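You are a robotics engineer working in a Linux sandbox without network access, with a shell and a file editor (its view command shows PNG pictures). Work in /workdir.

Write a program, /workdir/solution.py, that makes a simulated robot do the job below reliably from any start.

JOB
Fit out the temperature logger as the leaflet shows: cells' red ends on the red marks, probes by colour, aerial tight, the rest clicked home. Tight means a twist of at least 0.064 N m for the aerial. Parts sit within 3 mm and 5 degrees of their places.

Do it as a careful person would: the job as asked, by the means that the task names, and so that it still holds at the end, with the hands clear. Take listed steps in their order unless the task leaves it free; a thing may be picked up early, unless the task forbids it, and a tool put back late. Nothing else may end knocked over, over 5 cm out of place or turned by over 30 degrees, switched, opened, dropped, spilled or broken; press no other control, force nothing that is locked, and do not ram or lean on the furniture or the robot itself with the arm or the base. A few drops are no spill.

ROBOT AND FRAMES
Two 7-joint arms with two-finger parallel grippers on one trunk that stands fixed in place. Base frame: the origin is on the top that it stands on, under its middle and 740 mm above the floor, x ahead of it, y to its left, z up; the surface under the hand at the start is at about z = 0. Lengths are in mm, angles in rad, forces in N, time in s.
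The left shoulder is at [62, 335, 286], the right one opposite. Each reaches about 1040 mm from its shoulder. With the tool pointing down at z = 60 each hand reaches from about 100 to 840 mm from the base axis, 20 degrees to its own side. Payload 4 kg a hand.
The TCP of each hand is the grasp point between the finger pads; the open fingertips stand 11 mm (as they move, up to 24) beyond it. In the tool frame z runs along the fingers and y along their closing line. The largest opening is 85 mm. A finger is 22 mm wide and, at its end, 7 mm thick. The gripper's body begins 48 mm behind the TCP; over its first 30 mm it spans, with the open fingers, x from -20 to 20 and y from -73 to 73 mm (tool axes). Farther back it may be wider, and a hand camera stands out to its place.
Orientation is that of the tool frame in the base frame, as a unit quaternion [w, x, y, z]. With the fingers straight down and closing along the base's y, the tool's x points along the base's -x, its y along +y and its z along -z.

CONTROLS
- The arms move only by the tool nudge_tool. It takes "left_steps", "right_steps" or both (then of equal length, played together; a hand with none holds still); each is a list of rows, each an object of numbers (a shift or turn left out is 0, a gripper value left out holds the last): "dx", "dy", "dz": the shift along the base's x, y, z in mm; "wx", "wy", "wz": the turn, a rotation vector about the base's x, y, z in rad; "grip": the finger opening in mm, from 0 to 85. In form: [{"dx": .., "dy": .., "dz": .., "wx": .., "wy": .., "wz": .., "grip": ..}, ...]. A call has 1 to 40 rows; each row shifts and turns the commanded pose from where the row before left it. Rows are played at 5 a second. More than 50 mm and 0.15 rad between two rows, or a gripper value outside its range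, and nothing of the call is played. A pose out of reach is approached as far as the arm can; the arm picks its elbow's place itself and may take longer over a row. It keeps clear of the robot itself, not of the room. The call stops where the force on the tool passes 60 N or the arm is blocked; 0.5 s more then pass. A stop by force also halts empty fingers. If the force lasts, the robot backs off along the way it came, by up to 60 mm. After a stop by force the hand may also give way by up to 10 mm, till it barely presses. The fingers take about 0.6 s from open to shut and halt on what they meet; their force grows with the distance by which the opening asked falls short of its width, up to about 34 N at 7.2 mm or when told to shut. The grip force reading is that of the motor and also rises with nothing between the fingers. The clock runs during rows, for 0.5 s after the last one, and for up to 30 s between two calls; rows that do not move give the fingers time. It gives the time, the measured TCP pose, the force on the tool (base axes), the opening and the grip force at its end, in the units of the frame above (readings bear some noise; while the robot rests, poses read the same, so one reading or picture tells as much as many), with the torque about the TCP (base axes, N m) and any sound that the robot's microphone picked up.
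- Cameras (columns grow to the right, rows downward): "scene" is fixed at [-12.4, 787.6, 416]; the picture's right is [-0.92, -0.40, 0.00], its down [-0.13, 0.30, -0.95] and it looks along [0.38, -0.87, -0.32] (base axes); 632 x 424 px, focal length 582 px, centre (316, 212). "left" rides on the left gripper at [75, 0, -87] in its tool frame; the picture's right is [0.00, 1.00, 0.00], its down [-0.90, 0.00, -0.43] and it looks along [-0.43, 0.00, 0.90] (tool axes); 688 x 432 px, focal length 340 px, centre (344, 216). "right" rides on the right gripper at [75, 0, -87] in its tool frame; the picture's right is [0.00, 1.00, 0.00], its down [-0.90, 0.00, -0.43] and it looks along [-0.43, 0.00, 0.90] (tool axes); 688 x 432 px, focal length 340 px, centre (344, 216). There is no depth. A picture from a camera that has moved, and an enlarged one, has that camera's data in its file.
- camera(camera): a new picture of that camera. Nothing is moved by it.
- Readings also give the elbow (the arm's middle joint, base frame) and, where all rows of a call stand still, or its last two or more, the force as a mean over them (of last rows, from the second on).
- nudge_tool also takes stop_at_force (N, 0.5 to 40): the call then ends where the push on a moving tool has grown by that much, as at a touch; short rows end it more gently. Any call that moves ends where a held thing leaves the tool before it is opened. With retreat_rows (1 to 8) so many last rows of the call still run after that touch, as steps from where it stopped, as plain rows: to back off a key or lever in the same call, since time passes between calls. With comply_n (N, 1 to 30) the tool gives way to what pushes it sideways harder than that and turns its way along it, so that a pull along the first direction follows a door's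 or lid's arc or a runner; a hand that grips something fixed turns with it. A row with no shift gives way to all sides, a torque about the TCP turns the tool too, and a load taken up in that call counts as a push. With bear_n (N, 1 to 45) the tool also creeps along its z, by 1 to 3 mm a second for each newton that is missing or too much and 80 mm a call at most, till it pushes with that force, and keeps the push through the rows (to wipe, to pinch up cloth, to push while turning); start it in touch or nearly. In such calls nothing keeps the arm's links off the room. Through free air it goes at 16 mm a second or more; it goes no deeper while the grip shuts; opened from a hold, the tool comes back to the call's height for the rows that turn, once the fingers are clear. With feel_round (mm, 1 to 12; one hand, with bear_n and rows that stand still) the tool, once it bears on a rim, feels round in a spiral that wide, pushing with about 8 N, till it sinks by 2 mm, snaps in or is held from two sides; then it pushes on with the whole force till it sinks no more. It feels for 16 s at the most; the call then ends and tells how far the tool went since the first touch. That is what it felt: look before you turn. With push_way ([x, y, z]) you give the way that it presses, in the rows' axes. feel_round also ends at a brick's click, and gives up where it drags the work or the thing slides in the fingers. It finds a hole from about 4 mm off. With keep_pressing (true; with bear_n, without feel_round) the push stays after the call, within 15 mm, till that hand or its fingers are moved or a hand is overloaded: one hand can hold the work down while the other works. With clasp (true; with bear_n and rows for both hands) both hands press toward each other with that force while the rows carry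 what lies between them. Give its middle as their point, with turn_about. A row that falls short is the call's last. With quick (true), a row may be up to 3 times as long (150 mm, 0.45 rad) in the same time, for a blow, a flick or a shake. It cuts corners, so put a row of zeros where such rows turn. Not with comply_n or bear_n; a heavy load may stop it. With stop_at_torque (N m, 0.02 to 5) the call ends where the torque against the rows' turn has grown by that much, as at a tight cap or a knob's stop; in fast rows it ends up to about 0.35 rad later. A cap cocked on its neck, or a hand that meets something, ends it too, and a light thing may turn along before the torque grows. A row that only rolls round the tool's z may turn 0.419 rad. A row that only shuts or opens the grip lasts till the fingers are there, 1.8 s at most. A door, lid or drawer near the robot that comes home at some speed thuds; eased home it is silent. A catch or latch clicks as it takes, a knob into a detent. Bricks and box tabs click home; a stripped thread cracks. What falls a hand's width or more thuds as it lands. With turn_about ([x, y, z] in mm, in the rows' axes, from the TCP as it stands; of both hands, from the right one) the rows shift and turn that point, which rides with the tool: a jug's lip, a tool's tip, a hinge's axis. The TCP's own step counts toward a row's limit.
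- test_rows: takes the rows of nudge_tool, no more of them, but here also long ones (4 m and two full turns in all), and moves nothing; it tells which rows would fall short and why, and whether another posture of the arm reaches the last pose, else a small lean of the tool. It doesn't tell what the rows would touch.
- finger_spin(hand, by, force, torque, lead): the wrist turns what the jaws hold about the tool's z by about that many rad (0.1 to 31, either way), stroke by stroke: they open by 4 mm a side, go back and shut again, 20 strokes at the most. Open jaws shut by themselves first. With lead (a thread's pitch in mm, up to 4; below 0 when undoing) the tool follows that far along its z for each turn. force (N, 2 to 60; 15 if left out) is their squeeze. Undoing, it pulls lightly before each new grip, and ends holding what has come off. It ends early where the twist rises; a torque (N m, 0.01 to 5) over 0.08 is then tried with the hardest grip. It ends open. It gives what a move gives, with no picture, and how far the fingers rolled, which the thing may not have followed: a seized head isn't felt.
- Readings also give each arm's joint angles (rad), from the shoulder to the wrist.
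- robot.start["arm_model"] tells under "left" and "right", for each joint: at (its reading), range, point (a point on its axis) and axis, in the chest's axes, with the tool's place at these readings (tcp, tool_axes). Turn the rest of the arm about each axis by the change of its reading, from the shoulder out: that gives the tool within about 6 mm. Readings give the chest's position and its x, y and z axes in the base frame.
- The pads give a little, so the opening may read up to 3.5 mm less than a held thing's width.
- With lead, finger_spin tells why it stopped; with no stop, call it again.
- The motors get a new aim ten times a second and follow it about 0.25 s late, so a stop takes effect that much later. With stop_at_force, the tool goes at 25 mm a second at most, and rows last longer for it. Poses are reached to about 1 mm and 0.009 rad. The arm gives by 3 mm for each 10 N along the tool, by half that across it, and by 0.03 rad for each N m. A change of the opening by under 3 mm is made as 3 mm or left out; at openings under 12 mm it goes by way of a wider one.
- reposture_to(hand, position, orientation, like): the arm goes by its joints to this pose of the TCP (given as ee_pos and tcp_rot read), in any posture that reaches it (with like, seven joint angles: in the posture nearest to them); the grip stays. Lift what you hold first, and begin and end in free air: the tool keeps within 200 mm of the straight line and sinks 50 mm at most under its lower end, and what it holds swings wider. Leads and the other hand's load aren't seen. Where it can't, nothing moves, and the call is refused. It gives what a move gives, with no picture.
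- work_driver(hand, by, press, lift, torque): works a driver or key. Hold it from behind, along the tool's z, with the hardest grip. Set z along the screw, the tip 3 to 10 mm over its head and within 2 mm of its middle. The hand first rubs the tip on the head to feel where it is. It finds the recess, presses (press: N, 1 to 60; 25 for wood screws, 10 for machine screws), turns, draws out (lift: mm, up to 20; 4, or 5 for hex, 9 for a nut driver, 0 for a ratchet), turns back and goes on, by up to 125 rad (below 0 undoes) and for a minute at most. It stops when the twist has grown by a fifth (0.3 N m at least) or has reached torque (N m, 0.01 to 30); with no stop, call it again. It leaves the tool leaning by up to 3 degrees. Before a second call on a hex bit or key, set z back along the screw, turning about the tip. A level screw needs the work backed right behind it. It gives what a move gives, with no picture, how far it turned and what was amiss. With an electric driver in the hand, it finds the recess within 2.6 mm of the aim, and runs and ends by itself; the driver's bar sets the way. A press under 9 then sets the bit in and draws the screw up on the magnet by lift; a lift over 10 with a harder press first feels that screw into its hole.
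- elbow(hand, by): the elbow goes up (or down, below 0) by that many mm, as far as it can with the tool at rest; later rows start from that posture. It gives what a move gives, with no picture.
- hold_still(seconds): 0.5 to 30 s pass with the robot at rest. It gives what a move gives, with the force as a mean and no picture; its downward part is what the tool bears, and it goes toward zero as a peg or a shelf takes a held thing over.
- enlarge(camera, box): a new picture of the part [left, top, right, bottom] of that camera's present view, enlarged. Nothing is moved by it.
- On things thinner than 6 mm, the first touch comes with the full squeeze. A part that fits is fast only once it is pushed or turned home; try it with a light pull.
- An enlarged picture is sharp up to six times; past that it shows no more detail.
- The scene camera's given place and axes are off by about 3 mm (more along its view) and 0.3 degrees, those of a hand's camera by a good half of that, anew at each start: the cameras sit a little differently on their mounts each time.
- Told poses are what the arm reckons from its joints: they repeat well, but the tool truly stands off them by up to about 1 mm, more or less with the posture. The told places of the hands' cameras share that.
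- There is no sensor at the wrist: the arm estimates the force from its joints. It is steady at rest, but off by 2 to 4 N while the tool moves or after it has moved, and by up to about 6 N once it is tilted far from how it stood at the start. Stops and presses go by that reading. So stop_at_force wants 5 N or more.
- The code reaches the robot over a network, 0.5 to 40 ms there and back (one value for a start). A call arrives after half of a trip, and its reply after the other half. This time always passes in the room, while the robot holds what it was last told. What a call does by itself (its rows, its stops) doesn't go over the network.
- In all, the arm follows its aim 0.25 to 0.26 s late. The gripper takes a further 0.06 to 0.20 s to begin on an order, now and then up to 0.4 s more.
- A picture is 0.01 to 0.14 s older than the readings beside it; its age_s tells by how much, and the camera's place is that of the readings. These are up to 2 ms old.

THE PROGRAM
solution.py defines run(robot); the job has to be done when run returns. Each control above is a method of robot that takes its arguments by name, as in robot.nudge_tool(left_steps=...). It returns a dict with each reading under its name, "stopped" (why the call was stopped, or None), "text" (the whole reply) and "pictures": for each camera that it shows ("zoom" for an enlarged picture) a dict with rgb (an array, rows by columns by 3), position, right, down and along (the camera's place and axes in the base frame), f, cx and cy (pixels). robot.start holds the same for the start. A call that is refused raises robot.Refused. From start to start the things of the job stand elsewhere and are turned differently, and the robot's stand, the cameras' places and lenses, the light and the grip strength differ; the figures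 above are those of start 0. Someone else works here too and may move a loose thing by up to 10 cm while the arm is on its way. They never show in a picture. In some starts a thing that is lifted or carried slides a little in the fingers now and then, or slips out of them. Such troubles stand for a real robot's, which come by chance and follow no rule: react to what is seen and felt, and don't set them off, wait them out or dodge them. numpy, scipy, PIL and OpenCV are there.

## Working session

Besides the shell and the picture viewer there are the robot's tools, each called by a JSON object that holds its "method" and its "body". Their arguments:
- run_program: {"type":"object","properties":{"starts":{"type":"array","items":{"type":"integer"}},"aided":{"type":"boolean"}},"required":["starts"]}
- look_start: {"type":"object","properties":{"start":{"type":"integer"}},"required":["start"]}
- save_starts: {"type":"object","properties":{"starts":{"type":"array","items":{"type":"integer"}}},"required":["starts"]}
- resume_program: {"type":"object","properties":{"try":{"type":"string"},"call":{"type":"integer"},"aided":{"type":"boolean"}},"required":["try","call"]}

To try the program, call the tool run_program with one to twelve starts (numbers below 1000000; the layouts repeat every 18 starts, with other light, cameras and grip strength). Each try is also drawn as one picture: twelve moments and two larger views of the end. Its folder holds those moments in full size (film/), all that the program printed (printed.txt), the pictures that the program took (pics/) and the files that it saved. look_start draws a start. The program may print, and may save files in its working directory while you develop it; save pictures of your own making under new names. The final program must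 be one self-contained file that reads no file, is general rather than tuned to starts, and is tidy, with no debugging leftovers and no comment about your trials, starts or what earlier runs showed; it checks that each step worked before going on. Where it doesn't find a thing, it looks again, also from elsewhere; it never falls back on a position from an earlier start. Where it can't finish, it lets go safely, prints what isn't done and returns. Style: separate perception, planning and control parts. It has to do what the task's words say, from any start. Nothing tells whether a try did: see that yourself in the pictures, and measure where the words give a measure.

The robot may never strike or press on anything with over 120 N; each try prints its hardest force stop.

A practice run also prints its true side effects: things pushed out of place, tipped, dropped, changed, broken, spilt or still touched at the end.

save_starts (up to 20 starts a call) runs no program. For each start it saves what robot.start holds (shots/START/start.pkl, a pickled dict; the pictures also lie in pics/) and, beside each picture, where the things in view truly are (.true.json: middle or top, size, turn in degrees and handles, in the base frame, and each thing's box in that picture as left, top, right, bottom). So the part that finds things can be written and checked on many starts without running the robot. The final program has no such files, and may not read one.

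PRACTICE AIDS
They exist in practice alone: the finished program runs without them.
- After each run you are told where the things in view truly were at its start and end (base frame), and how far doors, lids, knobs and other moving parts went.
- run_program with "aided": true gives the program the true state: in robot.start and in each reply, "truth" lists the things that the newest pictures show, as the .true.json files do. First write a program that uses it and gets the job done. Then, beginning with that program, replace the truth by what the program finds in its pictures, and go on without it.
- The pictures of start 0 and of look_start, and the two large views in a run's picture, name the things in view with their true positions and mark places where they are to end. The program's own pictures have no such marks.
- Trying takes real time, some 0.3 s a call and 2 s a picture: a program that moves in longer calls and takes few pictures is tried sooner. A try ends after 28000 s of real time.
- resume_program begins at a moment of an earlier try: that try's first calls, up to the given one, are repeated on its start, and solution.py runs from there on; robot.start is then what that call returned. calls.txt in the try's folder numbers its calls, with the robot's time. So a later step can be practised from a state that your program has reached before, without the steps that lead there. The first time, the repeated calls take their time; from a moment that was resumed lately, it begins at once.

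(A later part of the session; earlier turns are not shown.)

```bash
cd /workdir && sed -n 341,660p src/c_perception.py
```

```text
LEVEL = leeway((10, 10, 0.3), (0.001, 0.001, 0.1))
RESTING = leeway((10, 10, 0.1), (0.01, 0.01, 0.3))
UPRIGHT = leeway((10, 10, 10), (0.001, 0.001, 0.1))
MOUNTING = leeway((1.5, 1.5, 2), (0.003, 0.003, 0.003))


def consensus(rows, offsets, quality, stiffness, reach):
    """The change of pose that brings most outline points onto edges, by a random search."""
    random, step = np.random.default_rng(0), np.zeros(6)
    spread = np.linalg.inv(stiffness)
    every = np.s_[::1 + len(rows) // 250]
    for width in np.geomspace(reach / 4, reach / 10, 5):
        steps = random.multivariate_normal(step, spread, 200)
        misses = (steps @ rows[every].T)[..., None] - offsets[every]
        best = steps[np.argsort(-(quality[every] / (1 + (misses / width) ** 2)).max(2).sum(1))[:12]]
        step, spread = best.mean(0), 0.8 * np.cov(best.T) + 0.2 * spread
    return step


def refine(kind, guess, views, others, stiffness, reaches=(4, 2, 1), camera=None):
    """Fits a pose to the edges in the views. With a camera, its error of mounting is fitted too.

    Each view may also shift a little, since the arm knows its own place only so well.
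    """
    pose, size = guess, 12 + 3 * len(views)
    for reach in reaches:
        pivot = carry(pose, kind.centre)
        columns = []
        for number, view in enumerate(views):
            outline = Outline(kind, pose, view, others)
            points, outward, axes = outline.points, outline.outward, view.pose[:3, :3]
            rows = np.zeros((len(points), size))
            rows[:, :3], rows[:, 3:6] = outward, np.cross(points - pivot, outward)
            if view.camera is camera:
                rows[:, 6:9], rows[:, 9:12] = -outward @ axes, np.cross(outward, points - view.pose[:3, 3]) @ axes
            rows[:, 12 + 3 * number:15 + 3 * number] = outward
            columns.append((rows, *outline.match(reach), 0.2 + 0.4 / view.scale(points)[:, None]))
        rows, offsets, quality, noises = map(np.concatenate, zip(*columns))
        prior, drift, step = np.eye(size) / 0.3 ** 2, np.zeros(size), np.zeros(size)
        prior[:6, :6], prior[6:12, 6:12] = stiffness, MOUNTING
        drift[:6] = *(pivot - carry(guess, kind.centre)), *rotvec(pose @ inverse(guess))
        if camera:
            drift[6:12] = *camera.error[:3, 3], *rotvec(camera.error)
        elif reach > 2.5:
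            near = leeway([reach / 2] * 3, [0.7 * reach / kind.radius] * 3)
            step[:6] = consensus(rows[:, :6], offsets, quality, stiffness + near, reach)
        for width in np.geomspace(reach if camera else min(reach, 1.2), reach / 8, 5):
            misses = ((rows @ step)[:, None] - offsets) / np.maximum(width, noises)
            trust = (quality / noises / (1 + misses ** 2)) ** 2
            step = np.linalg.solve(rows.T * trust.sum(1) @ rows + prior,
                                   rows.T @ (trust * offsets).sum(1) - prior @ drift)
        pose = changed(pose[None], step[None, :6], kind.centre)[0]
        if camera:
            camera.error = camera.error @ frame(rot(step[9:12]), step[6:9])
    return pose


def fit(kind, guess, views, others, stiffness, reaches=(4, 2, 1)):
    return judge(kind, refine(kind, guess, views, others, stiffness, reaches), views, others)


def at_rest(kind, sighting, views, others):
    """The sighting of a part that lies level, if that fits the views about as well."""
    slant = kind.slant(sighting.pose)
    if kind.level is not None or slant > 0.25:
        return sighting
    rival = fit(kind, kind.levelled(sighting.pose), views, others, UPRIGHT, (2, 1))
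    return rival if slant < 0.03 or rival.support > 0.93 * sighting.support else sighting


def lookalikes(kind, pose):
    """Poses that are easily taken for this one: turned about the main body, or shifted."""
    changes = [(0, 0, 0, *pose[:3, axis] * k * math.pi / 2)
               for axis in ((0, 1, 2) if kind.level is None else (2,)) for k in (1, 2, 3)]
    if kind is LEAFLET:
        changes = [(*pose[:3, 0] * slide, 0, 0, 0) for slide in (-140, -70, 70, 140)]
    elif kind.level is None:
        changes += [(0, 0, dz, 0, 0, 0) for dz in (-4, 4, 8)]
        changes.append((0, 0, 0, *rotvec(rot_between(pose[:3, :3] @ kind.underside(pose), -Z))))
    return changed(np.array([pose] * len(changes)), np.array(changes), kind.solids[0].centre)


def stands_alone(kind, pose, others):
    """Whether there is surely nothing that a thing could lean on."""
    cloud = carry(pose, kind.cloud[::1 + len(kind.cloud) // 300])
    return ({PROBE_BOARD, BATTERY_BOARD} <= {other.kind for other in others}
            and not any(other.kind.holds(carry(inverse(other.pose), cloud), 10).any() for other in others))


def plausibility(kind, pose, others):
    """One for a thing at rest, less for one that leans, and zero for one inside another of its kind."""
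    core = carry(pose, kind.centre + 0.7 * (kind.cloud - kind.centre))
    overlap = sum(kind.holds(carry(inverse(other.pose), core)).mean() for other in others if other.kind is kind)
    lean = ramp(kind.slant(pose), 0.1, 0.25)
    return ramp(overlap, 0.3, 0.05) * (1 - lean * (0.6 if lean and stands_alone(kind, pose, others) else 0.15))


def sinking(kind, pose, others):
    """How deep a part, without its plug, would be sunk into the table, a board or the case."""
    points = carry(pose, np.concatenate([solid.corners for solid in kind.solids if solid.colour != PLAIN]))
    floors = np.zeros(len(points))
    for other in others:
        if other.kind in (CASE, PROBE_BOARD, BATTERY_BOARD):
            top = other.kind.solids[0]
            inset = np.ptp(top.corners, axis=0) / 2 - np.abs(carry(inverse(other.pose), points) - top.centre)
            floors[inset[:, :2].min(1) > 4] = carry(other.pose, top.corners)[:, 2].max()
    return (floors - points[:, 2]).max()


def fit_part(kind, guess, views, others, reaches):
    """Fits a loose part; one that comes out sunk into a top, as along its shadow, is tried on that top."""
    sighting = fit(kind, guess, views, others, LOOSE, reaches)
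    depth = sinking(kind, sighting.pose, others)
    if depth < 2.5:
        return sighting
    sighting.support *= max(0.4, 1.05 - 0.05 * depth)
    up = np.mean([view.pose[:3, 3] for view in views], axis=0) - sighting.pose[:3, 3]
    raised = fit(kind, shifted(sighting.pose, up * depth / up[2]), views, others, RESTING, reaches)
    return max(sighting, raised, key=lambda option: option.support)


def locate(kind, views, others, low, high, hints=()):
    """The sighting of a kind of thing that the views bear out best, or None."""
    def fitted(pose):
        if kind.level is None:
            return fit_part(kind, pose, views, others, reaches)
        return fit(kind, pose, views, others, LEVEL, reaches)

    def worth(sighting):
        colour_score = max(search.score(sighting.pose[None])[0], 0)
        return max(sighting.merit, 0) * colour_score ** 0.25 * plausibility(kind, sighting.pose, others)

    search = Search(kind, views, others)
    reaches = (50, 15, 3, 1) if kind is LEAFLET else (max(7, kind.radius / 7), 3, 1)
    groups = [search.guesses(key, place) for key in kind.keys for place in search.peaks(key, low, high)]
    if not groups and not len(hints):
        return None
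    poses = [*search.best(sum(groups, list(hints)), 4), *(search.best(group, 1)[0] for group in groups)]
    poses = [*search.distinct(np.array(poses), 10), *(hints if len(hints) == 1 else ())]
    best = max(map(fitted, poses), key=worth)
    for _ in range(3):
        poses = lookalikes(kind, best.pose)
        scores = search.score(poses) / max(search.score(best.pose[None])[0], 1)
        rivals = [poses[i] for i in np.argsort(-scores)[:13 if kind.level is None else 3] if scores[i] > 0.5]
        rival = max(map(fitted, rivals), key=worth, default=best)
        if worth(rival) < 1.01 * worth(best) + 1e-9:
            break
        best = rival
    return at_rest(kind, best, views, others)


def openness(pose, views, others):
    """How surely a cover is open on its underside, from -1 to 1: there is shade inside an open rim."""
    x, side = np.reshape(np.meshgrid(np.arange(-54, 55, 5), (-1, 1)), (2, -1))
    rim, inside = (carry(pose, np.transpose([x, side * y, 0 * x])) for y in (19, 15))
    steps = []
    for view in views:
        places = view.project(np.array([rim, inside]))
        seen = (in_plain_sight(rim, view, others) & (np.linalg.norm(places[0] - places[1], axis=1) > 2.4)
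                & (unit(rim - view.pose[:3, 3]) @ pose[:3, 2] > 0.25))
        pixels = cv2.remap(view.pixels, places.astype(np.float32), None, cv2.INTER_LINEAR)
        teal = np.log(np.maximum(pixels @ (-1, 0.5, 0.5, 0), 0) + 8)
        steps.extend((teal[0] - teal[1])[seen])
    return min(1, len(steps) / 30) * (2 * ramp(np.median(steps), 0, 0.4) - 1) if steps else 0.0


def right_way_up(pose, before, views, others):
    """A cover's outline fits either way up. This is the way that the views show, or else as it was."""
    upturned = turned_about(pose, rot(pose[:3, 0] * math.pi), COVER.centre)
    as_before = 0.3 * pose[:3, 2] @ (Z if before is None else before[:3, 2])
    return pose if openness(pose, views, others) + as_before > openness(upturned, views, others) else upturned


@functools.cache
def assembly(parts):
    """The case with some parts in their seats, as one kind of thing."""
    added = [Solid(solid.colour, carry(part.seat, solid.corners)) for part in parts for solid in part.kind.solids]
    return Kind(CASE.solids + added, CASE.keys, CASE.proof, level=CASE.level)


class Scene:
    """What is known about the things on the table."""

    LOW, HIGH = np.array([40.0, -620, 5]), np.array([660.0, 680, 85])

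    def __init__(self):
        self.stand = Thing("stand", STAND, np.eye(4))
        self.case, self.leaflet = Thing("case", CASE), Thing("leaflet", LEAFLET)
        self.boards = [Thing("probe board", PROBE_BOARD), Thing("battery board", BATTERY_BOARD)]
        self.parts = job_parts()
        self.phantoms = []

    def known(self, *without):
        things = [self.stand, self.case, self.leaflet, *self.boards, *self.parts]
        return [thing for thing in things if thing.pose is not None and thing not in without]

    def obstacles(self, *without):
        """The things that are known, the cells' low cradles, and the wall a little way behind the leaflet."""
        known = self.known(*without)
        cradles = [Thing("cradles", CRADLES, thing.pose) for thing in known if thing.kind is BATTERY_BOARD]
        return known + cradles + [Thing("wall", WALL, flat(self.leaflet.pose[0, 3] + 115, 0, 0))]

    def loose(self):
        """The parts that are not yet in the case, and the boards; the easiest to see come first."""
        things = [part for part in self.parts if not part.fast] + self.boards
        return sorted(things, key=lambda thing: DARK in thing.kind.keys[0])

    def seat(self, part):
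        return self.case.pose @ part.seat

    def misfit(self, part):
        """How far a part is from its seat: sideways, upward, and turned."""
        seat = part.kind.nearest_twin(self.seat(part), part.pose)
        offset = part.middle - carry(seat, part.kind.centre)
        return math.hypot(*offset[:2]), offset[2], turn_between(seat, part.pose)

    def is_home(self, part):
        sideways, upward, turn = self.misfit(part)
        return part.fast and sideways < 3 and upward < 2.5 and turn < 0.08

    def place(self, thing, pose):
        """Notes a thing's pose; what is fast in the case goes with the case."""
        thing.pose = thing.kind.unrolled(pose)
        for part in self.parts if thing is self.case else ():
            if part.fast:
                part.pose = self.seat(part)

    def lose(self, thing):
        """Forgets a thing's pose, and keeps where it was."""
        if thing.pose is not None:
            thing.last_place, thing.pose = thing.middle, None
        thing.doubtful, thing.fast, thing.fitted = True, False, False

    def accept(self, thing, sighting, proof):
        found = sighting is not None and sighting.support > proof * thing.strictness * thing.kind.proof
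        if found:
            self.place(thing, sighting.pose)
            thing.doubtful &= sighting.support < 1.2 * thing.kind.proof
        return found

    def find(self, thing, views, centre=None, spread=None, proof=1.0):
        """Searches the views for a thing, everywhere or round a place, and tells whether it is there.

        The two boards look much alike, so the probes' board is looked for where the probes are.
        """
        low, high = self.LOW, self.HIGH
        probes = [part.middle for part in self.known() if part.kind in PROBES.values() and not part.fast]
        if thing.kind is PROBE_BOARD and len(probes) > 1:
            centre, spread = np.median(probes, axis=0), 260
        if centre is not None:
            low, high = np.append(centre[:2] - spread, low[2]), np.append(centre[:2] + spread, high[2])
        kind, riders, hints = thing.kind, (), [] if thing.pose is None else [thing.pose]
        if thing is self.case:
            riders = tuple(part for part in self.parts if part.fast)
            kind = assembly(riders)
        elif thing is self.leaflet:
            hints = [flat(x, y, 0, math.radians(yaw)) for x in range(400, 760, 25)
                     for y in range(-400, 401, 50) for yaw in range(-130, -49, 8)]
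        phantoms = [phantom for phantom in self.phantoms if phantom.kind is kind]
        sighting = locate(kind, views, self.known(thing, *riders) + phantoms, low, high, hints)
        if sighting and kind is COVER:
            sighting.pose = right_way_up(sighting.pose, thing.pose, views, self.known(thing))
        note("find", thing, sighting and sighting.pose, sighting and sighting.support, bool(sighting and sighting.support > proof * kind.proof), views)  # DEV
        return self.accept(thing, sighting, proof)

    def track(self, thing, views, stiffness=None, proof=1.0):
        """Follows a thing that has moved a few millimetres at the most, and tells whether it is there."""
        kind, others = thing.kind, self.known(thing)
        if stiffness is None:
            sighting = fit(kind, thing.pose, views, others, LOOSE if kind.level is None else LEVEL)
            sighting = at_rest(kind, sighting, views, others)
        else:
            sighting = fit(kind, thing.pose, views, others, stiffness)
        note("track", thing, sighting.pose, sighting.support, sighting.support > proof * kind.proof, views)  # DEV
        return self.accept(thing, sighting, proof)

    def regauge(self, held, views):
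        """Measures a part in the fingers, and tells whether it is to be seen there.

        One camera can hardly tell its distance or its turn about the pads, so these are taken to
        be as they were, unless the picture is much better explained by a slip.
        """
        kind, tool, others = held.kind, views[0].tool, self.known()
        sight = unit(held.middle - views[0].pose[:3, 3])
        axes = np.transpose([np.cross(tool[:3, 1], sight), tool[:3, 1], sight])
        firm, *sunk = (fit(kind, shifted(held.pose, -Z * drop), views, others,
                           leeway((1, 1, 0.05), (0.002,) * 3, axes), (2.5, 1)) for drop in (0, 3, 6, 9, 12))
        slid = max(sunk, key=lambda sighting: sighting.support)
        best = slid if slid.support > max(1.15 * firm.support + 0.03, 0.9 * kind.proof) else firm
        swung = fit(kind, best.pose, views, others, leeway((6, 1, 3), (0.002, 0.1, 0.002), axes), (8, 3, 1))
        best = swung if swung.support > max(1.35 * best.support + 0.04, kind.proof) else best
        note("in hand", held, tool, firm, slid if best is firm else best, best is not firm, views)  # DEV
        if best.support > 0.6 * kind.proof:
            held.pose = best.pose
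        return best.support > 0.6 * kind.proof

    def showing(self, thing, views):
        """The views that show most of a thing, if it is where it is thought to be."""
        points = carry(thing.pose, thing.kind.cloud[::1 + len(thing.kind.cloud) // 60])
        return [view for view in views if in_plain_sight(points, view, self.known(thing)).mean() > 0.7]

    def review(self, views, *without):
        """Checks the loose things that the views show, and forgets those that are no longer there."""
        for thing in self.loose():
            if thing.pose is not None and thing not in without:
                shown = self.showing(thing, views)
                if len(shown) > 1 and not (self.track(thing, shown) or self.find(thing, shown, thing.middle, 60)):
                    self.lose(thing)

    def calibrate(self, camera, views):
        """Learns a camera's error of mounting from views of the case, and tells whether that worked."""
        others = self.known(self.case)
        pose = refine(CASE, self.case.pose, views, others, LEVEL, (5, 3, 2, 1, 1), camera)
        support = judge(CASE, pose, views, others).support
        note("calibrate", self.case, pose, support, camera.error[:3, 3], views)  # DEV
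        if support > CASE.proof:
            self.place(self.case, pose)
        else:
            camera.error = np.eye(4)
        return support > CASE.proof
```

```bash
cd /workdir && cat src/d_planning.py
```

```text
# =====================================================================================
# Planning
# =====================================================================================

def cost_first(option):
    """The key that ranks options which begin with their cost."""
    return option[0]


class Kinematics:
    """A shoulder-elbow-wrist model of one arm, good enough to judge reach and joint limits."""

    SWIVELS = (0.0, -0.3, 0.3, -0.6, 0.6)

    def __init__(self, model, chest):
        points = np.array(model["point"]) + chest
        axes = np.array(model["axis"])
        tool = np.array(model["tool_axes"]).T
        shoulder, elbow, wrist = points[1], points[3], points[5]
        self.shoulder = np.array([points[0][0], points[0][1], shoulder[2]])
        self.upper = np.linalg.norm(elbow - shoulder)
        self.fore = np.linalg.norm(wrist - elbow)
        self.hand = np.linalg.norm(np.array(model["tcp"]) + chest - wrist)
        self.limits = np.array(model["range"])
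        self.signs = np.ones(7)
        for joint, link in ((0, Z), (2, elbow - shoulder), (4, wrist - elbow), (6, tool[:, 2])):
            self.signs[joint] = np.sign(axes[joint] @ link)
        self.flange = self._chain(np.array(model["at"]) * self.signs).T @ tool

    @staticmethod
    def _chain(angles):
        rotation = np.eye(3)
        for joint, angle in enumerate(angles):
            rotation = rotation @ rot((Y if joint % 2 else Z) * angle)
        return rotation

    def _reach(self, pose):
        return pose[:3, 3] - self.hand * pose[:3, 2] - self.shoulder

    def _solve(self, pose, swivel):
        """Joint angles with the elbow swung from its highest place; the wrist bends either way."""
        reach = self._reach(pose)
        span = np.linalg.norm(reach)
        cosine = (span ** 2 - self.upper ** 2 - self.fore ** 2) / (2 * self.upper * self.fore)
        bend = math.acos(float(np.clip(cosine, -1, 1)))
        lift = math.atan2(self.fore * math.sin(bend), self.upper + self.fore * math.cos(bend))
        pitch = angle_between(Z, reach) - lift
        upper = rot(unit(reach) * swivel) @ self._chain([math.atan2(reach[1], reach[0]), pitch])
        side = 1 if upper[0, 2] * reach[0] + upper[1, 2] * reach[1] >= 0 else -1
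        first = zyz_angles(upper, side)
        wrist = (upper @ rot(Y * bend)).T @ pose[:3, :3] @ self.flange.T
        return [np.array([*first, bend, *zyz_angles(wrist, way)]) * self.signs for way in (1, -1)]

    def posture(self, pose):
        """The best joint angles for a tool pose, and their ease: room to the limits, 0 if none."""
        best, best_ease = None, -np.inf
        for swivel in self.SWIVELS:
            for angles in self._solve(pose, swivel):
                room = np.minimum(angles - self.limits[:, 0], self.limits[:, 1] - angles)
                room[3] = 4 * min(room[3], angles[3] - 0.5)
                room[4] -= 0.9
                ease = min(room[1:].min(), 0.6)
                ease = ease * (1 - abs(swivel)) if ease > 0 else ease
                ease -= 0.01 * abs(angles[4])
                if ease > best_ease:
                    best, best_ease = angles, ease
            if best_ease > 0.4:
                break
        return best, best_ease

    def drift(self, angles, pose):
        """How far the first joint points away from the wrist. Left to grow, it turns the arm inside out."""
        x, y, _ = self._reach(pose)
        return abs(angles[0] * self.signs[0] - math.atan2(y, x))

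    def twist(self, angles):
        """How far the wrist is wound up."""
        signed = np.asarray(angles) * self.signs
        return signed[4] + signed[6]

    def twist_after(self, angles, path):
        twist = self.twist(angles)
        for pose in path:
            twist += wrap(self.twist(self._solve(pose, 0.0)[0]) - twist)
        return twist


def zyz_angles(rotation, way):
    middle = way * math.acos(float(np.clip(rotation[2, 2], -1, 1)))
    first = math.atan2(way * rotation[1, 2], way * rotation[0, 2]) if abs(middle) > 1e-3 else 0.0
    return first, middle, yaw_of(rot(-Y * middle) @ rot(-Z * first) @ rotation)


class Relief:
    """The height of everything on the table, by the square millimetre, grown by a few margins."""

    CORNER, SIZE, MARGINS = np.array([-120, -720]), np.array([960, 1480]), (1, 3, 6, 12)

    def __init__(self, things):
        tenths = np.zeros(self.SIZE, np.int16)
        for thing in things:
            for solid in thing.kind.solids:
                window, top = self._top_view(solid, thing.pose.tobytes())
                tenths[window] = np.maximum(tenths[window], top)
        self.grown = {margin: cv2.dilate(tenths, disc(margin)) for margin in self.MARGINS}

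    @classmethod
    @functools.lru_cache(maxsize=100)
    def _top_view(cls, solid, pose_bytes):
        pose = np.frombuffer(pose_bytes).reshape(4, 4)
        cells = cls._cells(carry(pose, solid.corners))
        window = tuple(slice(low, high + 1) for low, high in zip(cells.min(0), cells.max(0)))
        x, y = np.mgrid[window] + cls.CORNER[:, None, None]
        origins = carry(inverse(pose), np.stack([x, y, np.full_like(x, 1000)], -1))
        drop = np.array([solid.cast(line, -pose[2:3, :3]) for line in origins])
        return window, (10 * np.maximum(1000 - drop, 0)).round().astype(np.int16)

    @classmethod
    def _cells(cls, points):
        return np.clip((points[..., :2] - cls.CORNER + 0.5).astype(np.int32), 0, cls.SIZE - 1)

    def room(self, points, margin):
        """How far a cloud could sink before one of its points comes within the margin of something."""
        cells = self._cells(points)
        return (points[..., 2] - self.grown[margin][cells[..., 0], cells[..., 1]] / 10).min(-1)

    def hides(self, target, eye):
        return self.room(np.linspace(target, eye, 80)[3:], 3) < 0

    def tips_cost(self, tips):
        """Zero for fingers with room all round, infinite for those that would touch something."""
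        room = self.room(tips, 1)
        return (np.where(room < 0.8, math.inf, 0.3 * ramp(room, 3, 0.8))
                + 0.9 * (self.room(tips, 3) < 0.8) + 0.15 * (self.room(tips, 6) < 0.8))

    def hand_cost(self, tool, gaps):
        body = carry(tool, HAND_BODY.cloud)
        wide_room = self.room(body, 12)
        if self.room(body, 6) < 5 or wide_room < -250:
            return math.inf
        tips = carry(tool, np.concatenate([fingers(round(gap)).cloud for gap in gaps]))
        return float(self.tips_cost(tips)) + 0.4 * (wide_room < 10)

    def free_spots(self, count):
        """Places on the bare table, well within reach, with the most room round them."""
        room = cv2.distanceTransform((self.grown[1] == 0).astype(np.uint8), cv2.DIST_L2, 3)
        places = np.mgrid[200:461:20, -460:461:20].reshape(2, -1).T
        room = room[tuple(self._cells(places).T)]
        worth = np.minimum(room, 110) - 0.1 * np.linalg.norm(places - (340, 0), axis=1)
        spots = []
        for place, space in zip(places[np.argsort(-worth)], room[np.argsort(-worth)]):
            if len(spots) < count and all(np.linalg.norm(place - spot) > 110 for spot, _ in spots):
                spots.append((place, space))
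        return spots


class Planner:
    """Finds tool poses and ways for one arm."""

    FAR_SIDE = 410

    def __init__(self, side, model, chest):
        self.side, self.sign = side, 1 if side == "left" else -1
        self.kinematics = Kinematics(model, chest)
        self.eases = {}
        self.shunned = []

    def station(self, x, y):
        """A pose high over the arm's own half, with the camera facing the middle."""
        return frame(tool_rotation(-self.sign * math.pi / 2), (x, self.sign * y, 380))

    def reach_cost(self, tool):
        """Zero for a tool pose within easy reach, infinite for one that is out of it."""
        key = (tool[:3] * (20, 20, 20, 0.1)).round().astype(int).tobytes()
        if key not in self.eases:
            self.eases[key] = self.kinematics.posture(tool)[1]
        across = -(self.sign * carry(tool, HAND_BODY.corners)[:, 1]).min()
        if self.eases[key] < 0.08 or across > self.FAR_SIDE:
            return math.inf
        failures = sum(distance(tool, pose) < 90 and turn_between(tool, pose) < 0.5 for pose in self.shunned)
        return 6 * max(0, 0.35 - self.eases[key]) + 0.003 * max(0, -self.sign * tool[1, 3]) + 2 * failures

    def windings(self, angles, start, end):
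        """The whole extra turns that bring the wrist to the end pose within its limits."""
        goal = self.kinematics.twist(self.kinematics.posture(end)[0])
        twist = self.kinematics.twist_after(angles, tool_line(start, end, 0, 60, 0.4))
        return round((twist - goal) / math.tau)

    @staticmethod
    def in_the_open(pose, share=1.0):
        """The pose drawn toward the middle of the table and set upright, both by a share of the way."""
        heading, lean = heading_and_lean(pose)
        return frame(tool_rotation(heading, (1 - share) * lean),
                     pose[:3, 3] + share * ((380, 0, 0) - pose[:3, 3]) * (1, 0.4, 0))

    def way(self, relief, angles, start, end, cloud, clearance=15):
        """Tool poses from over the start to over the end that keep the cloud clear, or None."""
        turns, best, best_cost = self.windings(angles, start, end), None, math.inf
        for margin, pull in ((12, 0), (12, 0.4), (12, 1), (6, 0.4), (6, 1)):
            first, last = self.in_the_open(start, pull), self.in_the_open(end, pull)
            path = [start, *tool_line(first, last, turns, 30, 0.13)]
            if pull:
                path[1:] = *tool_line(start, first, 0, 30), *path[1:], *tool_line(last, end, 0, 30)
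            floor = max(pose[2, 3] + clearance - relief.room(carry(pose, cloud), margin) for pose in path)
            if floor > 450:
                continue
            path = [shifted(pose, Z * max(0, floor - pose[2, 3])) for pose in path]
            ease = min(self.kinematics.posture(pose)[1] for pose in path[::-2])
            cost = floor + 50 * pull + 30 * (12 - margin) + 600 * max(0, 0.15 - ease)
            if ease > 0 and cost < best_cost:
                best, best_cost = path, cost
            if ease > 0.15 and floor < 250:
                break
        return best

    def can_tour(self, relief, angles, poses, cloud):
        """Whether there is a way from each of the poses to the next."""
        for start, end in itertools.pairwise(poses):
            if self.way(relief, angles, start, end, cloud) is None:
                return False
            angles = self.kinematics.posture(end)[0]
        return True

    def lookouts(self, relief, start, target, height, tried=()):
        """Sets of three tool poses whose camera sees the target from different sides, with their costs."""
        for heading in np.arange(12) * math.tau / 12:
            rotation = tool_rotation(heading)
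            for rise, farther in ((0, 0), (50, 0), (110, 0), (180, 0), (0, 0.4), (110, 0.4)):
                eyes = [target + (height + rise) * (rot(Z * heading) @ (-back - farther, aside, 1))
                        for back, aside in ((0.12, -0.38), (0.65, 0), (0.12, 0.38))]
                poses = [frame(rotation, eye - rotation @ CAMERA_PLACE) for eye in eyes]
                cost = 3 * sum(relief.hand_cost(shifted(pose, -10 * Z), (85,)) for pose in poses)
                cost += sum(map(self.reach_cost, poses)) if math.isfinite(cost) else 0
                if math.isfinite(cost):
                    cost += rise / 80 + 8 * farther + 0.2 * turn_between(start, poses[0])
                    cost += sum(2 * relief.hides(target, eye) for eye in eyes)
                    cost += sum(3 * max(0, 1.6 - turn_between(old, poses[0])) for old in tried)
                    yield cost, min(poses, poses[::-1], key=lambda way: distance(start, way[0]))
                    break


def grasps_across(kind, axis, width):
    """Tool poses in a part's frame that close on it along one axis, with the cost and bearing of each."""
    first = X if axis[2] else Z
    span = np.arange(-round(kind.radius), round(kind.radius) + 1)
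    plane = (span[:, None, None] * first + span[:, None] * np.cross(axis, first)).reshape(-1, 3)
    wide, wider = ([kind.holds(kind.centre + plane + side * axis * half, 0.12) for side in (-1, 1)]
                   for half in (width / 2, width / 2 + 1))
    faces = plane[np.all(wide, axis=0) & ~np.any(wider, axis=0)]
    middle, tip = kind.centre + faces.mean(0), tip_reach(width)
    faces, body = faces - faces.mean(0), kind.cloud - middle
    thickness = 2 * np.abs(body @ axis)
    deepest = np.select([thickness > width + 2, thickness > 12], [-5, 36], 46 + tip)
    for bearing in range(32):
        along = rot(axis * bearing * math.tau / 32) @ first
        across = np.cross(axis, along)
        u, v = faces @ across, faces @ along
        for aside in (a for a in (0, -4, 4, -8, 8, -14, 14, -24, 24, -40, 40) if abs(a) < u.max() + 3):
            limit = (body @ along + deepest)[np.abs(body @ across - aside) < 22].min()
            depths = np.arange(min(limit, v.max() + 8), v.min() + 3, -1.4)[:, None]
            shares = ramp(depths - v, 1, 6.5) * ramp(np.abs(u - aside), 11, 8) + 1e-9
            weights = shares / shares.sum(1, keepdims=True)
            centres = weights @ faces
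            spreads = np.sqrt(np.abs(weights @ (faces ** 2).sum(1) - (centres ** 2).sum(1)))
            firmness = shares.max(1) * spreads
            costs = (3 / (1 + firmness) + 0.03 * np.linalg.norm(centres, axis=1)
                     + 0.06 * np.abs(centres @ across - aside))
            for depth, cost in zip(depths[firmness > 0.45, 0], costs[firmness > 0.45]):
                for side in (-1, 1) if cost < 2.3 else ():
                    yield (frame(np.transpose([side * across, side * axis, along]),
                                 middle + aside * across + (depth - tip) * along), cost, side * (bearing + 1))


SPARE_COST = 3.0


@functools.cache
def grasps(kind):
    """All grasps of a kind of part as arrays: tool poses, costs, families and widths."""
    grips, spare_grips = kind.handling.grips, kind.handling.spare_grips
    rows = [(tool, cost + (0.25 * number if number < len(grips) else SPARE_COST), 100 * number + bearing, width)
            for number, (axis, width) in enumerate(grips + spare_grips)
            for tool, cost, bearing in grasps_across(kind, axis, width)]
    return [np.array(column) for column in zip(*rows)]


def squared(error, grasp, kind):
    """Where a part lies in jaws that closed on it a little off: they centre it and set it square."""
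    centre = carry(error @ grasp, kind.centre) * (1, 0, 1)
    rotation = rot(Y * rotvec(error)[1]) @ grasp[:3, :3]
    return frame(rotation, centre - rotation @ kind.centre)


def way_out(tool):
    """The most upward direction in which open fingers can leave a part."""
    return unit(Z - tool[2, 1] * tool[:3, 1])


@dataclass
class Hold:
    """A tool pose on a part, with the opening that the fingers have before and after."""
    tool: np.ndarray
    gap: float
    cost: float


PLAYS = ((12, 0.0), (7, 0.3))


def hold_at(relief, tool, width):
    """The hold with an opening that leaves the fingers room to come and go."""
    backs = (0, 10, 25) if abs(tool[2, 1]) > 0.06 else (0,)
    stops = [shifted(tool, way_out(tool) * back) for back in backs]
    cost, gap = min((extra + max(relief.hand_cost(stop, (width, width + play)) for stop in stops),
                     width + play) for play, extra in PLAYS)
    return Hold(tool, gap, cost)


class Holds:
    """The room that each grasp has on a part in one pose: first roughly for all, then on demand."""

    def __init__(self, relief, kind, pose, most_lean=1.15, most_roll=0.55, lean_cost=0.4, most_cost=math.inf):
        tools, costs, _, self.widths = grasps(kind)
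        self.relief, self.kind, self.pose = relief, kind, pose
        self.tools = (pose @ kind.twins)[:, None].astype(np.float32) @ tools.astype(np.float32)
        lean, roll = np.arccos(np.clip(-self.tools[..., 2, 2], -1, 1)), np.abs(self.tools[..., 2, 1])
        self.tilts = np.where((lean < most_lean) & (roll < math.sin(most_roll)) & (costs < most_cost),
                              lean_cost * lean * (lean + 0.5) + roll ** 2, math.inf)
        self.bounds, self.known = self.tilts.copy(), {}
        for width in set(self.widths):
            corners = fingers(round(width + PLAYS[-1][0])).corners
            corners = thinned(corners[corners[:, 2] > -30], 8).astype(np.float32)
            for tools, bounds in zip(self.tools, self.bounds):
                some = np.isfinite(bounds) & (self.widths == width)
                bounds[some] += relief.tips_cost(
                    corners @ tools[some, :3, :3].transpose(0, 2, 1) + tools[some, None, :3, 3])

    @property
    def least(self):
        """No move to or from this pose can cost less."""
        return (grasps(self.kind)[1] + self.bounds).min()

    def options(self, number):
        """The holds that have room for one of the grasps."""
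        if number not in self.known:
            self.known[number] = []
            for twin in np.flatnonzero(np.isfinite(self.bounds[:, number])):
                tool = self.pose @ self.kind.twins[twin] @ grasps(self.kind)[0][number]
                hold = hold_at(self.relief, tool, self.widths[number])
                hold.cost += self.tilts[twin, number]
                if math.isfinite(hold.cost):
                    self.known[number].append(hold)
        return self.known[number]


@dataclass
class Move:
    """One arm takes a part with one grasp, to its seat or to a place on the table."""
    side: str
    width: float
    pick: Hold
    put: Hold
    goal: np.ndarray
    cost: float


def best_move(planners, source, goal, limit=math.inf):
    """The cheapest move between two poses of a part that costs less than the limit, or None."""
    _, costs, families, widths = grasps(source.kind)
    bounds = costs + source.bounds.min(0) + goal.bounds.min(0)
    best, tries = None, collections.Counter()
    for number in np.argsort(bounds):
        if bounds[number] >= limit - 0.05 or tries.total() > 120:
            break
        if tries[families[number]] >= 5:
            continue
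        tries[families[number]] += 1
        for planner in planners if source.options(number) and goal.options(number) else ():
            picks, puts = (sorted(((hold.cost + planner.reach_cost(hold.tool), hold)
                                   for hold in holds.options(number)), key=cost_first)[:8]
                           for holds in (source, goal))
            for (pick_cost, pick), (put_cost, put) in itertools.product(picks, puts):
                cost = costs[number] + pick_cost + put_cost + 0.02 * np.abs(pick.tool - put.tool)[:3, :3].sum()
                if cost < limit:
                    best, limit = Move(planner.side, widths[number], pick, put, goal.pose, cost), cost
    return best


def parking_poses(relief, kind):
    """For each way of lying, the poses in which a part can be laid down on the bare table."""
    for down in kind.handling.parks:
        rest = frame(rot_between(down, -Z))
        centre, lowest = carry(rest, kind.centre), carry(rest, kind.corners)[:, 2].min()
        yaws = [0] if kind.is_round and down[2] else np.arange(8) * math.tau / 8
        yield [flat(*spot, -lowest, yaw) @ shifted(rest, -centre * (1, 1, 0))
               for spot, room in relief.free_spots(5) if room > kind.radius + 12 for yaw in yaws]


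def next_move(planners, relief, part, seat):
    """The move that takes a part to its seat, or first to where it can be held much better."""
    kind = part.kind
    source = Holds(relief, kind, part.pose)
    seated = Holds(relief, kind, seat, kind.handling.lean, 0.1, 1.2, SPARE_COST)
    direct = best_move(planners, source, seated)
    if direct and direct.cost < seated.least + 1.6:
        return direct
    best, best_cost, last_moves = direct, direct.cost - 1.2 if direct else math.inf, []
    for poses in parking_poses(relief, kind):
        for pose in poses:
            parked = Holds(relief, kind, pose, most_roll=0.1)
            onward = best_move(planners, parked, seated, best_cost - 0.3)
            if onward:
                last_moves.append((onward.cost, pose))
                move = best_move(planners, source, parked)
                if move and onward.cost + 0.3 * move.cost < best_cost:
                    best, best_cost = move, onward.cost + 0.3 * move.cost
        if best:
            return best
    stages = [Holds(relief, kind, pose, most_roll=0.1) for _, pose in sorted(last_moves, key=cost_first)[:5]]
    return parking_move(planners, source, stages)


def parking_move(planners, source, stages):
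    """The move that lays a part on the bare table, best where a second one takes it to one of the stages."""
    best, best_cost = None, math.inf
    for poses in parking_poses(source.relief, source.kind):
        for pose in poses:
            parked = Holds(source.relief, source.kind, pose, most_roll=0.1)
            move = best_move(planners, source, parked, best_cost)
            if move:
                seconds = [best_move(planners, parked, stage, best_cost - move.cost) for stage in stages]
                cost = move.cost + min((second.cost for second in seconds if second), default=20)
                if cost < best_cost:
                    best, best_cost = move, cost
        if best:
            return best
    return None


def best_put(planner, relief, kind, grasp, width, goals, like):
    """The best hold in which a part, as it now lies in the fingers, comes to one of the goals."""
    holds = []
    for goal, twin in itertools.product(goals, kind.twins):
        tool = goal @ twin @ inverse(grasp)
        if angle_between(-Z, tool[:3, 2]) < 1.2 and abs(tool[2, 1]) < 0.2:
            hold = hold_at(relief, tool, width)
            if math.isfinite(hold.cost):
                hold.cost += planner.reach_cost(tool) + 0.1 * turn_between(tool, like)
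                holds.append(hold)
    return min((hold for hold in holds if math.isfinite(hold.cost)), key=lambda hold: hold.cost, default=None)


def best_press(planners, relief, kind, pose):
    """The arm and the hold in which the fingertips stand on top of a part, or None."""
    (point, gap), options = kind.handling.top, []
    for heading in yaw_of(pose) + np.arange(12) * math.tau / 12:
        tool = frame(tool_rotation(heading), carry(pose, point) + Z * tip_reach(gap))
        cost = relief.hand_cost(shifted(tool, -Z * 2), (gap,))
        options += [(planner.side, Hold(tool, gap, cost + planner.reach_cost(tool))) for planner in planners]
    best = min(options, key=lambda option: option[1].cost)
    return best if math.isfinite(best[1].cost) else None


def poses_behind(cloud, way):
    """Tool poses whose shut fingers stand just behind a part, upright or leaning, with their costs."""
    rear = cloud[cloud @ way < (cloud @ way).min() + 1.5].mean(0)
    across, bottom = np.cross(Z, way), cloud[:, 2].min()
    leans = [np.zeros(3)] + [rot(Z * k * math.tau / 8) @ way * lean for lean in (0.4, 0.8) for k in range(8)]
    for lean, quarter in itertools.product(leans, range(4)):
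        rotation = tool_rotation(math.atan2(way[1], way[0]) + quarter * math.pi / 2, lean)
        points = fingers(0).cloud @ rotation.T
        heights = points[:, 2] - points[:, 2].min()
        front = (points[heights < np.ptp(cloud[:, 2]) + 3] @ way).max()
        middle = points[heights < 7].mean(0) @ across
        for aside, rise in itertools.product((0, -4, 4, -7, 7), (2.5, 6)):
            place = rear + way * (-4 - front) + across * (aside - middle)
            place[2] = bottom + rise - points[:, 2].min()
            yield frame(rotation, place), 2 * np.linalg.norm(lean) + 0.05 * (abs(aside) + rise)


def best_shove(planners, relief, kind, pose):
    """The arm, tool pose and shift that shove a part to where it can be gripped, or None."""
    core = carry(pose, kind.centre + 0.6 * (kind.cloud - kind.centre)) + Z * 2
    lying = abs(pose[2, 2]) < 0.7
    along = unit(pose[:3, 2 if lying else 0] * (1, 1, 0))
    count = 2 if kind.is_round and lying else 8
    for length, k in itertools.product(range(40, 161, 30), range(count)):
        way = rot(Z * k * math.tau / count) @ along
        steps = np.arange(0, length + 1, 10)[:, None] * way
        if (relief.room(core + steps[1:, None], 1).min() < 0
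                or Holds(relief, kind, shifted(pose, steps[-1])).least > SPARE_COST):
            continue
        options = []
        for tool, cost in poses_behind(carry(pose, kind.cloud), way):
            if math.isfinite(relief.hand_cost(tool, (0,))):
                cost += max(relief.hand_cost(shifted(tool, step), (0,)) for step in steps)
                options += [(cost + planner.reach_cost(tool) + planner.reach_cost(shifted(tool, steps[-1])),
                             planner.side, tool) for planner in planners if math.isfinite(cost)]
        cost, side, tool = min(options, key=cost_first, default=(math.inf, None, None))
        if math.isfinite(cost):
            return side, tool, steps[-1]
    return None
```

```bash
cd /workdir && sed -n 1,340p src/e_control.py
```

```text
# =====================================================================================
# Control
# =====================================================================================

PRESS_FORCE = 33
THREAD_PITCH = 1.0
SNUG, TIGHTENINGS = 0.07, (0.1, 0.1, 0.08)


class Setback(Exception):
    """A step went wrong in a way that a fresh look and another try may mend."""


class Refusal(Setback):
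    """The robot refused a call, and nothing moved."""


class Link:
    """The robot, with its latest readings and a count of the clicks that it has heard."""

    def __init__(self, robot):
        self.robot, self.readings, self.clicks = robot, dict(robot.start), 0

    def call(self, name, **arguments):
        try:
            reply = getattr(self.robot, name)(**arguments)
        except self.robot.Refused as refusal:
            raise Refusal(f"{name} was refused: {refusal}") from refusal
        self.readings.update(reply)
        self.clicks += any(sound in str(reply.get("heard")) for sound in ("snap", "click"))
        heard(name, arguments, reply)  # DEV
        return reply


@dataclass
class Load:
    """A part in the fingers: its pose in the tool frame, its width, the opening on it, and its origin.

    Once it has slid by an unknown amount, the sag is how much lower it may hang.
    """
    part: Thing
    grasp: np.ndarray
    width: float
    gap: float
    origin: np.ndarray
    sag: float = 0.0


class Arm:
    """The moves of one arm, with its gripper and its camera."""

    OPEN, HIGH, GIVE = 85.0, 380.0, 0.3

    def __init__(self, link, side):
        self.link, self.side, self.camera, self.load = link, side, Camera(), None
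        start = link.readings
        self.planner = Planner(side, start["arm_model"][side], np.array(start["chest position"]))
        self.first_view = View(start["pictures"][side], self.camera, self.pose, self.gap)

    def reading(self, name):
        return self.link.readings[f"{self.side}_{name}"]

    @property
    def pose(self):
        w, x, y, z = self.reading("tcp_rot")
        return frame(Rotation.from_quat([x, y, z, w]).as_matrix(), self.reading("ee_pos"))

    @property
    def gap(self):
        return float(np.clip(self.reading("finger_gap"), 0, self.OPEN))

    @property
    def push(self):
        """The upward force on the tool."""
        return self.reading("contact_force")[2]

    @property
    def drift(self):
        return self.planner.kinematics.drift(self.reading("joint angles"), self.pose)

    def cloud(self, *gaps):
        """Points on the hand and on what it holds, in the tool frame."""
        clouds = [HAND_BODY.cloud] + [fingers(round(gap)).cloud for gap in (self.gap, *gaps) if gap is not None]
        if self.load:
            part = carry(self.load.grasp, self.load.part.kind.cloud)
            clouds += [part - sag * self.pose[2, :3] for sag in {0, self.load.sag}]
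        return np.concatenate(clouds)

    def rows(self, path, step=45.0, turn_step=0.14):
        """The rows that lead from where the tool stands through some poses."""
        rows = []
        for before, after in itertools.pairwise([self.pose, *path]):
            change = np.append(after[:3, 3] - before[:3, 3], rotvec(after @ inverse(before)))
            count = max(1, math.ceil(distance(before, after) / step), math.ceil(turn_between(before, after) / turn_step))
            rows += [dict(zip(("dx", "dy", "dz", "wx", "wy", "wz"), (change / count).tolist())) for _ in range(count)]
        return rows

    def play(self, rows, **options):
        """Plays rows, makes sure that the load is still there, and tells why they stopped, if they did."""
        for first in range(0, len(rows), 40):
            stopped = self.link.call("nudge_tool", **{f"{self.side}_steps": rows[first:first + 40]}, **options)["stopped"]
            self.check_load()
            if stopped:
                return stopped
        return None

    def check_load(self):
        load = self.load
        if load and self.gap < 1.2:
            self.load, load.part.last_place = None, self.pose[:3, 3]
            raise Setback(f"the {load.part.name} slipped out of the fingers")

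    def distrust_load(self):
        self.load.sag = 45.0
        raise Setback(f"the {self.load.part.name} has slid in the fingers")

    def follow(self, path, step=45.0, gap=None):
        """Goes through poses in free air; empty fingers may take a new opening.

        Fingers that have closed further on their load hold a thinner piece of it: it has slid.
        """
        rows, goal = self.rows(path, step) + [{}, {}], path[-1]
        if gap is not None and not self.load:
            rows[0]["grip"] = float(gap)
        stopped = self.play(rows)
        if self.load and not self.load.sag and self.gap < self.load.gap - 0.8:
            self.distrust_load()
        if not stopped and 4 < distance(self.pose, goal) < 20:
            stopped = self.play(self.rows([goal], 10) + [{}, {}])
        if stopped or distance(self.pose, goal) > 6 or turn_between(self.pose, goal) > 0.06:
            note("short", self.side, stopped, self.pose, goal, self.reading("joint angles"))  # DEV
            self.planner.shunned.append(goal)
            raise Setback(f"the {self.side} arm did not get where it was sent")

    def reaches(self, path):
        """Whether the robot itself finds every pose of a way within reach."""
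        rows = self.rows(path[::-1 - len(path) // 38][::-1], 1000, 3)
        reply = self.link.call("test_rows", **{f"{self.side}_steps": rows})
        return "fall short" not in reply["text"]

    def can_tour(self, relief, poses):
        return self.planner.can_tour(relief, self.reading("joint angles"), [self.pose, *poses], self.cloud(self.OPEN))

    def reposture(self, goal):
        """Goes by the joints, high over the table, into the usual posture over a goal, if it can."""
        self.follow([shifted(self.pose, Z * max(0, self.HIGH - self.pose[2, 3]))])
        over = shifted(goal, Z * max(0, self.HIGH - goal[2, 3]))
        with contextlib.suppress(Refusal):
            self.link.call("reposture_to", hand=self.side, position=over[:3, 3].tolist(),
                           orientation=np.roll(Rotation.from_matrix(over[:3, :3]).as_quat(), 1).tolist(),
                           like=self.planner.kinematics.posture(over)[0].tolist())
        note("reposture", self.side, distance(self.pose, over), self.drift, self.reading("joint angles"))  # DEV
        self.check_load()

    def travel(self, relief, goal, gap=None):
        """Goes up, across and down to a pose; the fingers go to their new opening on the way across."""
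        for goes_first in (self.planner.station(400, 250), self.planner.in_the_open(goal), None):
            way = self.planner.way(relief, self.reading("joint angles"), self.pose, goal, self.cloud(gap),
                                   30 if self.load else 15)
            if way and self.reaches(way + [goal]):
                break
            note("no way", self.side, bool(way), goal, self.reading("joint angles"))  # DEV
            if goes_first is None:
                self.planner.shunned.append(goal)
                raise Setback(f"the {self.side} arm has no way to its goal")
            self.reposture(goes_first)
        if distance(self.pose, way[0]) > 2:
            self.follow(way[:1], 25)
        self.follow(way[1:], 20 if self.load else 45, gap)
        if distance(self.pose, goal) > 2:
            self.follow([goal], 20)

    def settle(self, goal, tolerance=0.4):
        """Closes in on a pose that is near by, unless the tool already bears on something."""
        for _ in range(5):
            there = distance(self.pose, goal) < tolerance and turn_between(self.pose, goal) < 0.008
            if there or self.push > 9:
                break
            self.follow([goal], 8)

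    def feel_to(self, goal, force=7.0):
        """Goes toward a pose until something is touched, and tells how far it then is."""
        for _ in range(3):
            before = self.pose
            stopped = self.play(self.rows([goal], 2.5) + [{}], stop_at_force=force)
            if not stopped or distance(before, self.pose) < 1.5:
                break
        return distance(self.pose, goal)

    def give_up(self, tool, retreat, reason):
        """Draws back from a tool pose that didn't serve, and shuns it from then on."""
        self.planner.shunned.append(tool)
        self.follow([retreat], 10)
        raise Setback(reason)

    def push_down(self, force, rows=8, **options):
        """Bears down with a force, takes the push off again, and tells how the push ended."""
        stopped = self.play([{} for _ in range(rows)], bear_n=force, push_way=[0, 0, -1], **options)
        note("bore", self.pose, self.reading("contact_force"))  # DEV
        self.play([{"dz": self.GIVE * max(0.0, self.push - 2)}, {}, {}])
        return str(stopped)

    def feel_in(self, force):
        """Feels round on a rim for the hole, pushes in, and tells whether it found one."""
        return "sank" in self.push_down(force, 3, feel_round=3)

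    def grip(self, gap):
        if gap > 0:
            self.load = None
        self.play([{"grip": float(gap)}, {}, {}])

    def spin(self, angle, torque):
        """Turns what stands between the fingers; tells whether the twist rose to the torque. Ends open."""
        self.load = None
        reply = self.link.call("finger_spin", hand=self.side, by=angle, force=30, torque=torque, lead=THREAD_PITCH)
        note("spin", reply["stopped"], reply.get("fingers rolled"), torque, self.gap)  # DEV
        return "twist" in str(reply["stopped"])

    def screw_down(self):
        """Runs a threaded part down and tightens it; tells whether it ends tight."""
        return (any(self.spin(31, SNUG) for _ in range(3))
                and any(self.spin(0.8, torque) for torque in TIGHTENINGS))

    def held(self):
        return self.load and Thing(self.load.part.name, self.load.part.kind, self.pose @ self.load.grasp)

    def look(self, target=None, width=None):
        """A view of the hand's camera, enlarged so that it spans a width round the target."""
        if target is None:
            picture = self.link.call("camera", camera=self.side)["pictures"][self.side]
        else:
            view = self.first_view
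            size = np.array(view.rgb.shape[1::-1])
            target = carry(view.tool @ inverse(self.pose), target)
            half = np.clip(width * view.scale(target) / size[0], 1 / 6, 0.99) * size / 2
            middle = np.clip(view.project(target), half, size - half)
            box = np.append(middle - half, middle + half).round().astype(int).tolist()
            picture = self.link.call("enlarge", camera=self.side, box=box)["pictures"]["zoom"]
        return View(picture, self.camera, self.pose, self.gap, self.held())


class Job:
    """Fits the parts one after the other, and checks each."""

    ATTEMPTS = 12
    SURVEYS = ([(320, 40), (320, 280), (320, 520)], [(400, 0), (380, 200), (300, 420)])

    def __init__(self, robot):
        self.link, self.scene = Link(robot), Scene()
        self.arms = {side: Arm(self.link, side) for side in ("right", "left")}
        self.planners = [arm.planner for arm in self.arms.values()]
        self.arm = self.arms["left"]
        self.surveys = itertools.cycle(self.SURVEYS)
        self.presses = collections.Counter()
        self.lookouts = collections.defaultdict(list)
        self.missed_at, self.distrusted = {}, set()

    # ----- getting about

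    def relief(self, *without):
        if self.scene.leaflet.pose is None:
            return Relief([self.scene.stand, Thing("unknown", UNKNOWN, np.eye(4))])
        return Relief(self.scene.obstacles(*without))

    def park(self):
        """Takes the working arm out of the way and into its usual posture."""
        arm, home = self.arm, self.arm.planner.station(320, 520)
        if distance(arm.pose, home) > 10:
            arm.travel(self.relief(), home, Arm.OPEN)
        note("parked", arm.side, arm.drift, arm.reading("elbow"), arm.reading("joint angles"))  # DEV
        if arm.drift > 0.8:
            arm.reposture(home)
        return True

    def use(self, side):
        """Makes one arm the working one, in a good posture."""
        if self.arm.side != side or self.arm.drift > 1.5 and not self.arm.load:
            self.park()
            self.arm = self.arms[side]
        return self.arm

    def use_nearer(self, place):
        return self.use("left" if place[1] > 70 else "right" if place[1] < -70 else self.arm.side)

    # ----- looking

    def survey(self):
        """Views of the whole table from both arms."""
        views, stations, relief = [], next(self.surveys), self.relief()
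        for side in self.arms:
            arm, taken = self.use(side), []
            for station in stations:
                arm.travel(relief, arm.planner.station(*station), Arm.OPEN)
                taken.append(arm.look())
            arm.camera.balance(taken)
            views += taken
        return views

    def look_at(self, target, height, width, tried=(), switch_cost=2.5):
        """Views of a place from three sides, by the working arm unless the other sees it much better."""
        relief, options = self.relief(), []
        for arm in sorted(self.arms.values(), key=lambda arm: arm is not self.arm):
            extra = 0 if arm is self.arm else switch_cost
            if all(cost > extra for cost, _, _ in options):
                options += [(cost + extra, arm, poses)
                            for cost, poses in arm.planner.lookouts(relief, arm.pose, target, height, tried)]
        if not options:
            raise Setback("there is no place to look from")
        options = [(arm, poses) for _, arm, poses in sorted(options, key=cost_first)]
        arm, poses = next(((arm, poses) for arm, poses in options[:6] if arm.can_tour(relief, poses)), options[0])
        self.use(arm.side)
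        views = []
        for pose in poses:
            arm.travel(relief, pose, Arm.OPEN)
            views.append(arm.look(target, width))
        return views

    def calibrate(self, side):
        arm, views = self.use(side), []
        for _ in range(4):
            views += self.look_at(self.scene.case.pose[:3, 3], 250, 420, [view.tool for view in views], math.inf)
            if len(views) > 3 and self.scene.calibrate(arm.camera, views[-6:]):
                return
        raise Setback("the case doesn't look as it should")

    def take_stock(self):
        """Finds the case, the leaflet, the boards and the parts."""
        scene, views = self.scene, self.survey()
        if not (scene.find(scene.case, views) and scene.find(scene.leaflet, views)):
            raise Setback("the case and the leaflet are not both to be seen")
        for side in ("left", "right"):
            self.calibrate(side)
        for thing in scene.loose():
            if DARK not in thing.kind.keys[0]:
                scene.find(thing, views)
        for board in scene.boards:
            if board.pose is not None:
                self.look_round(board.middle)
```

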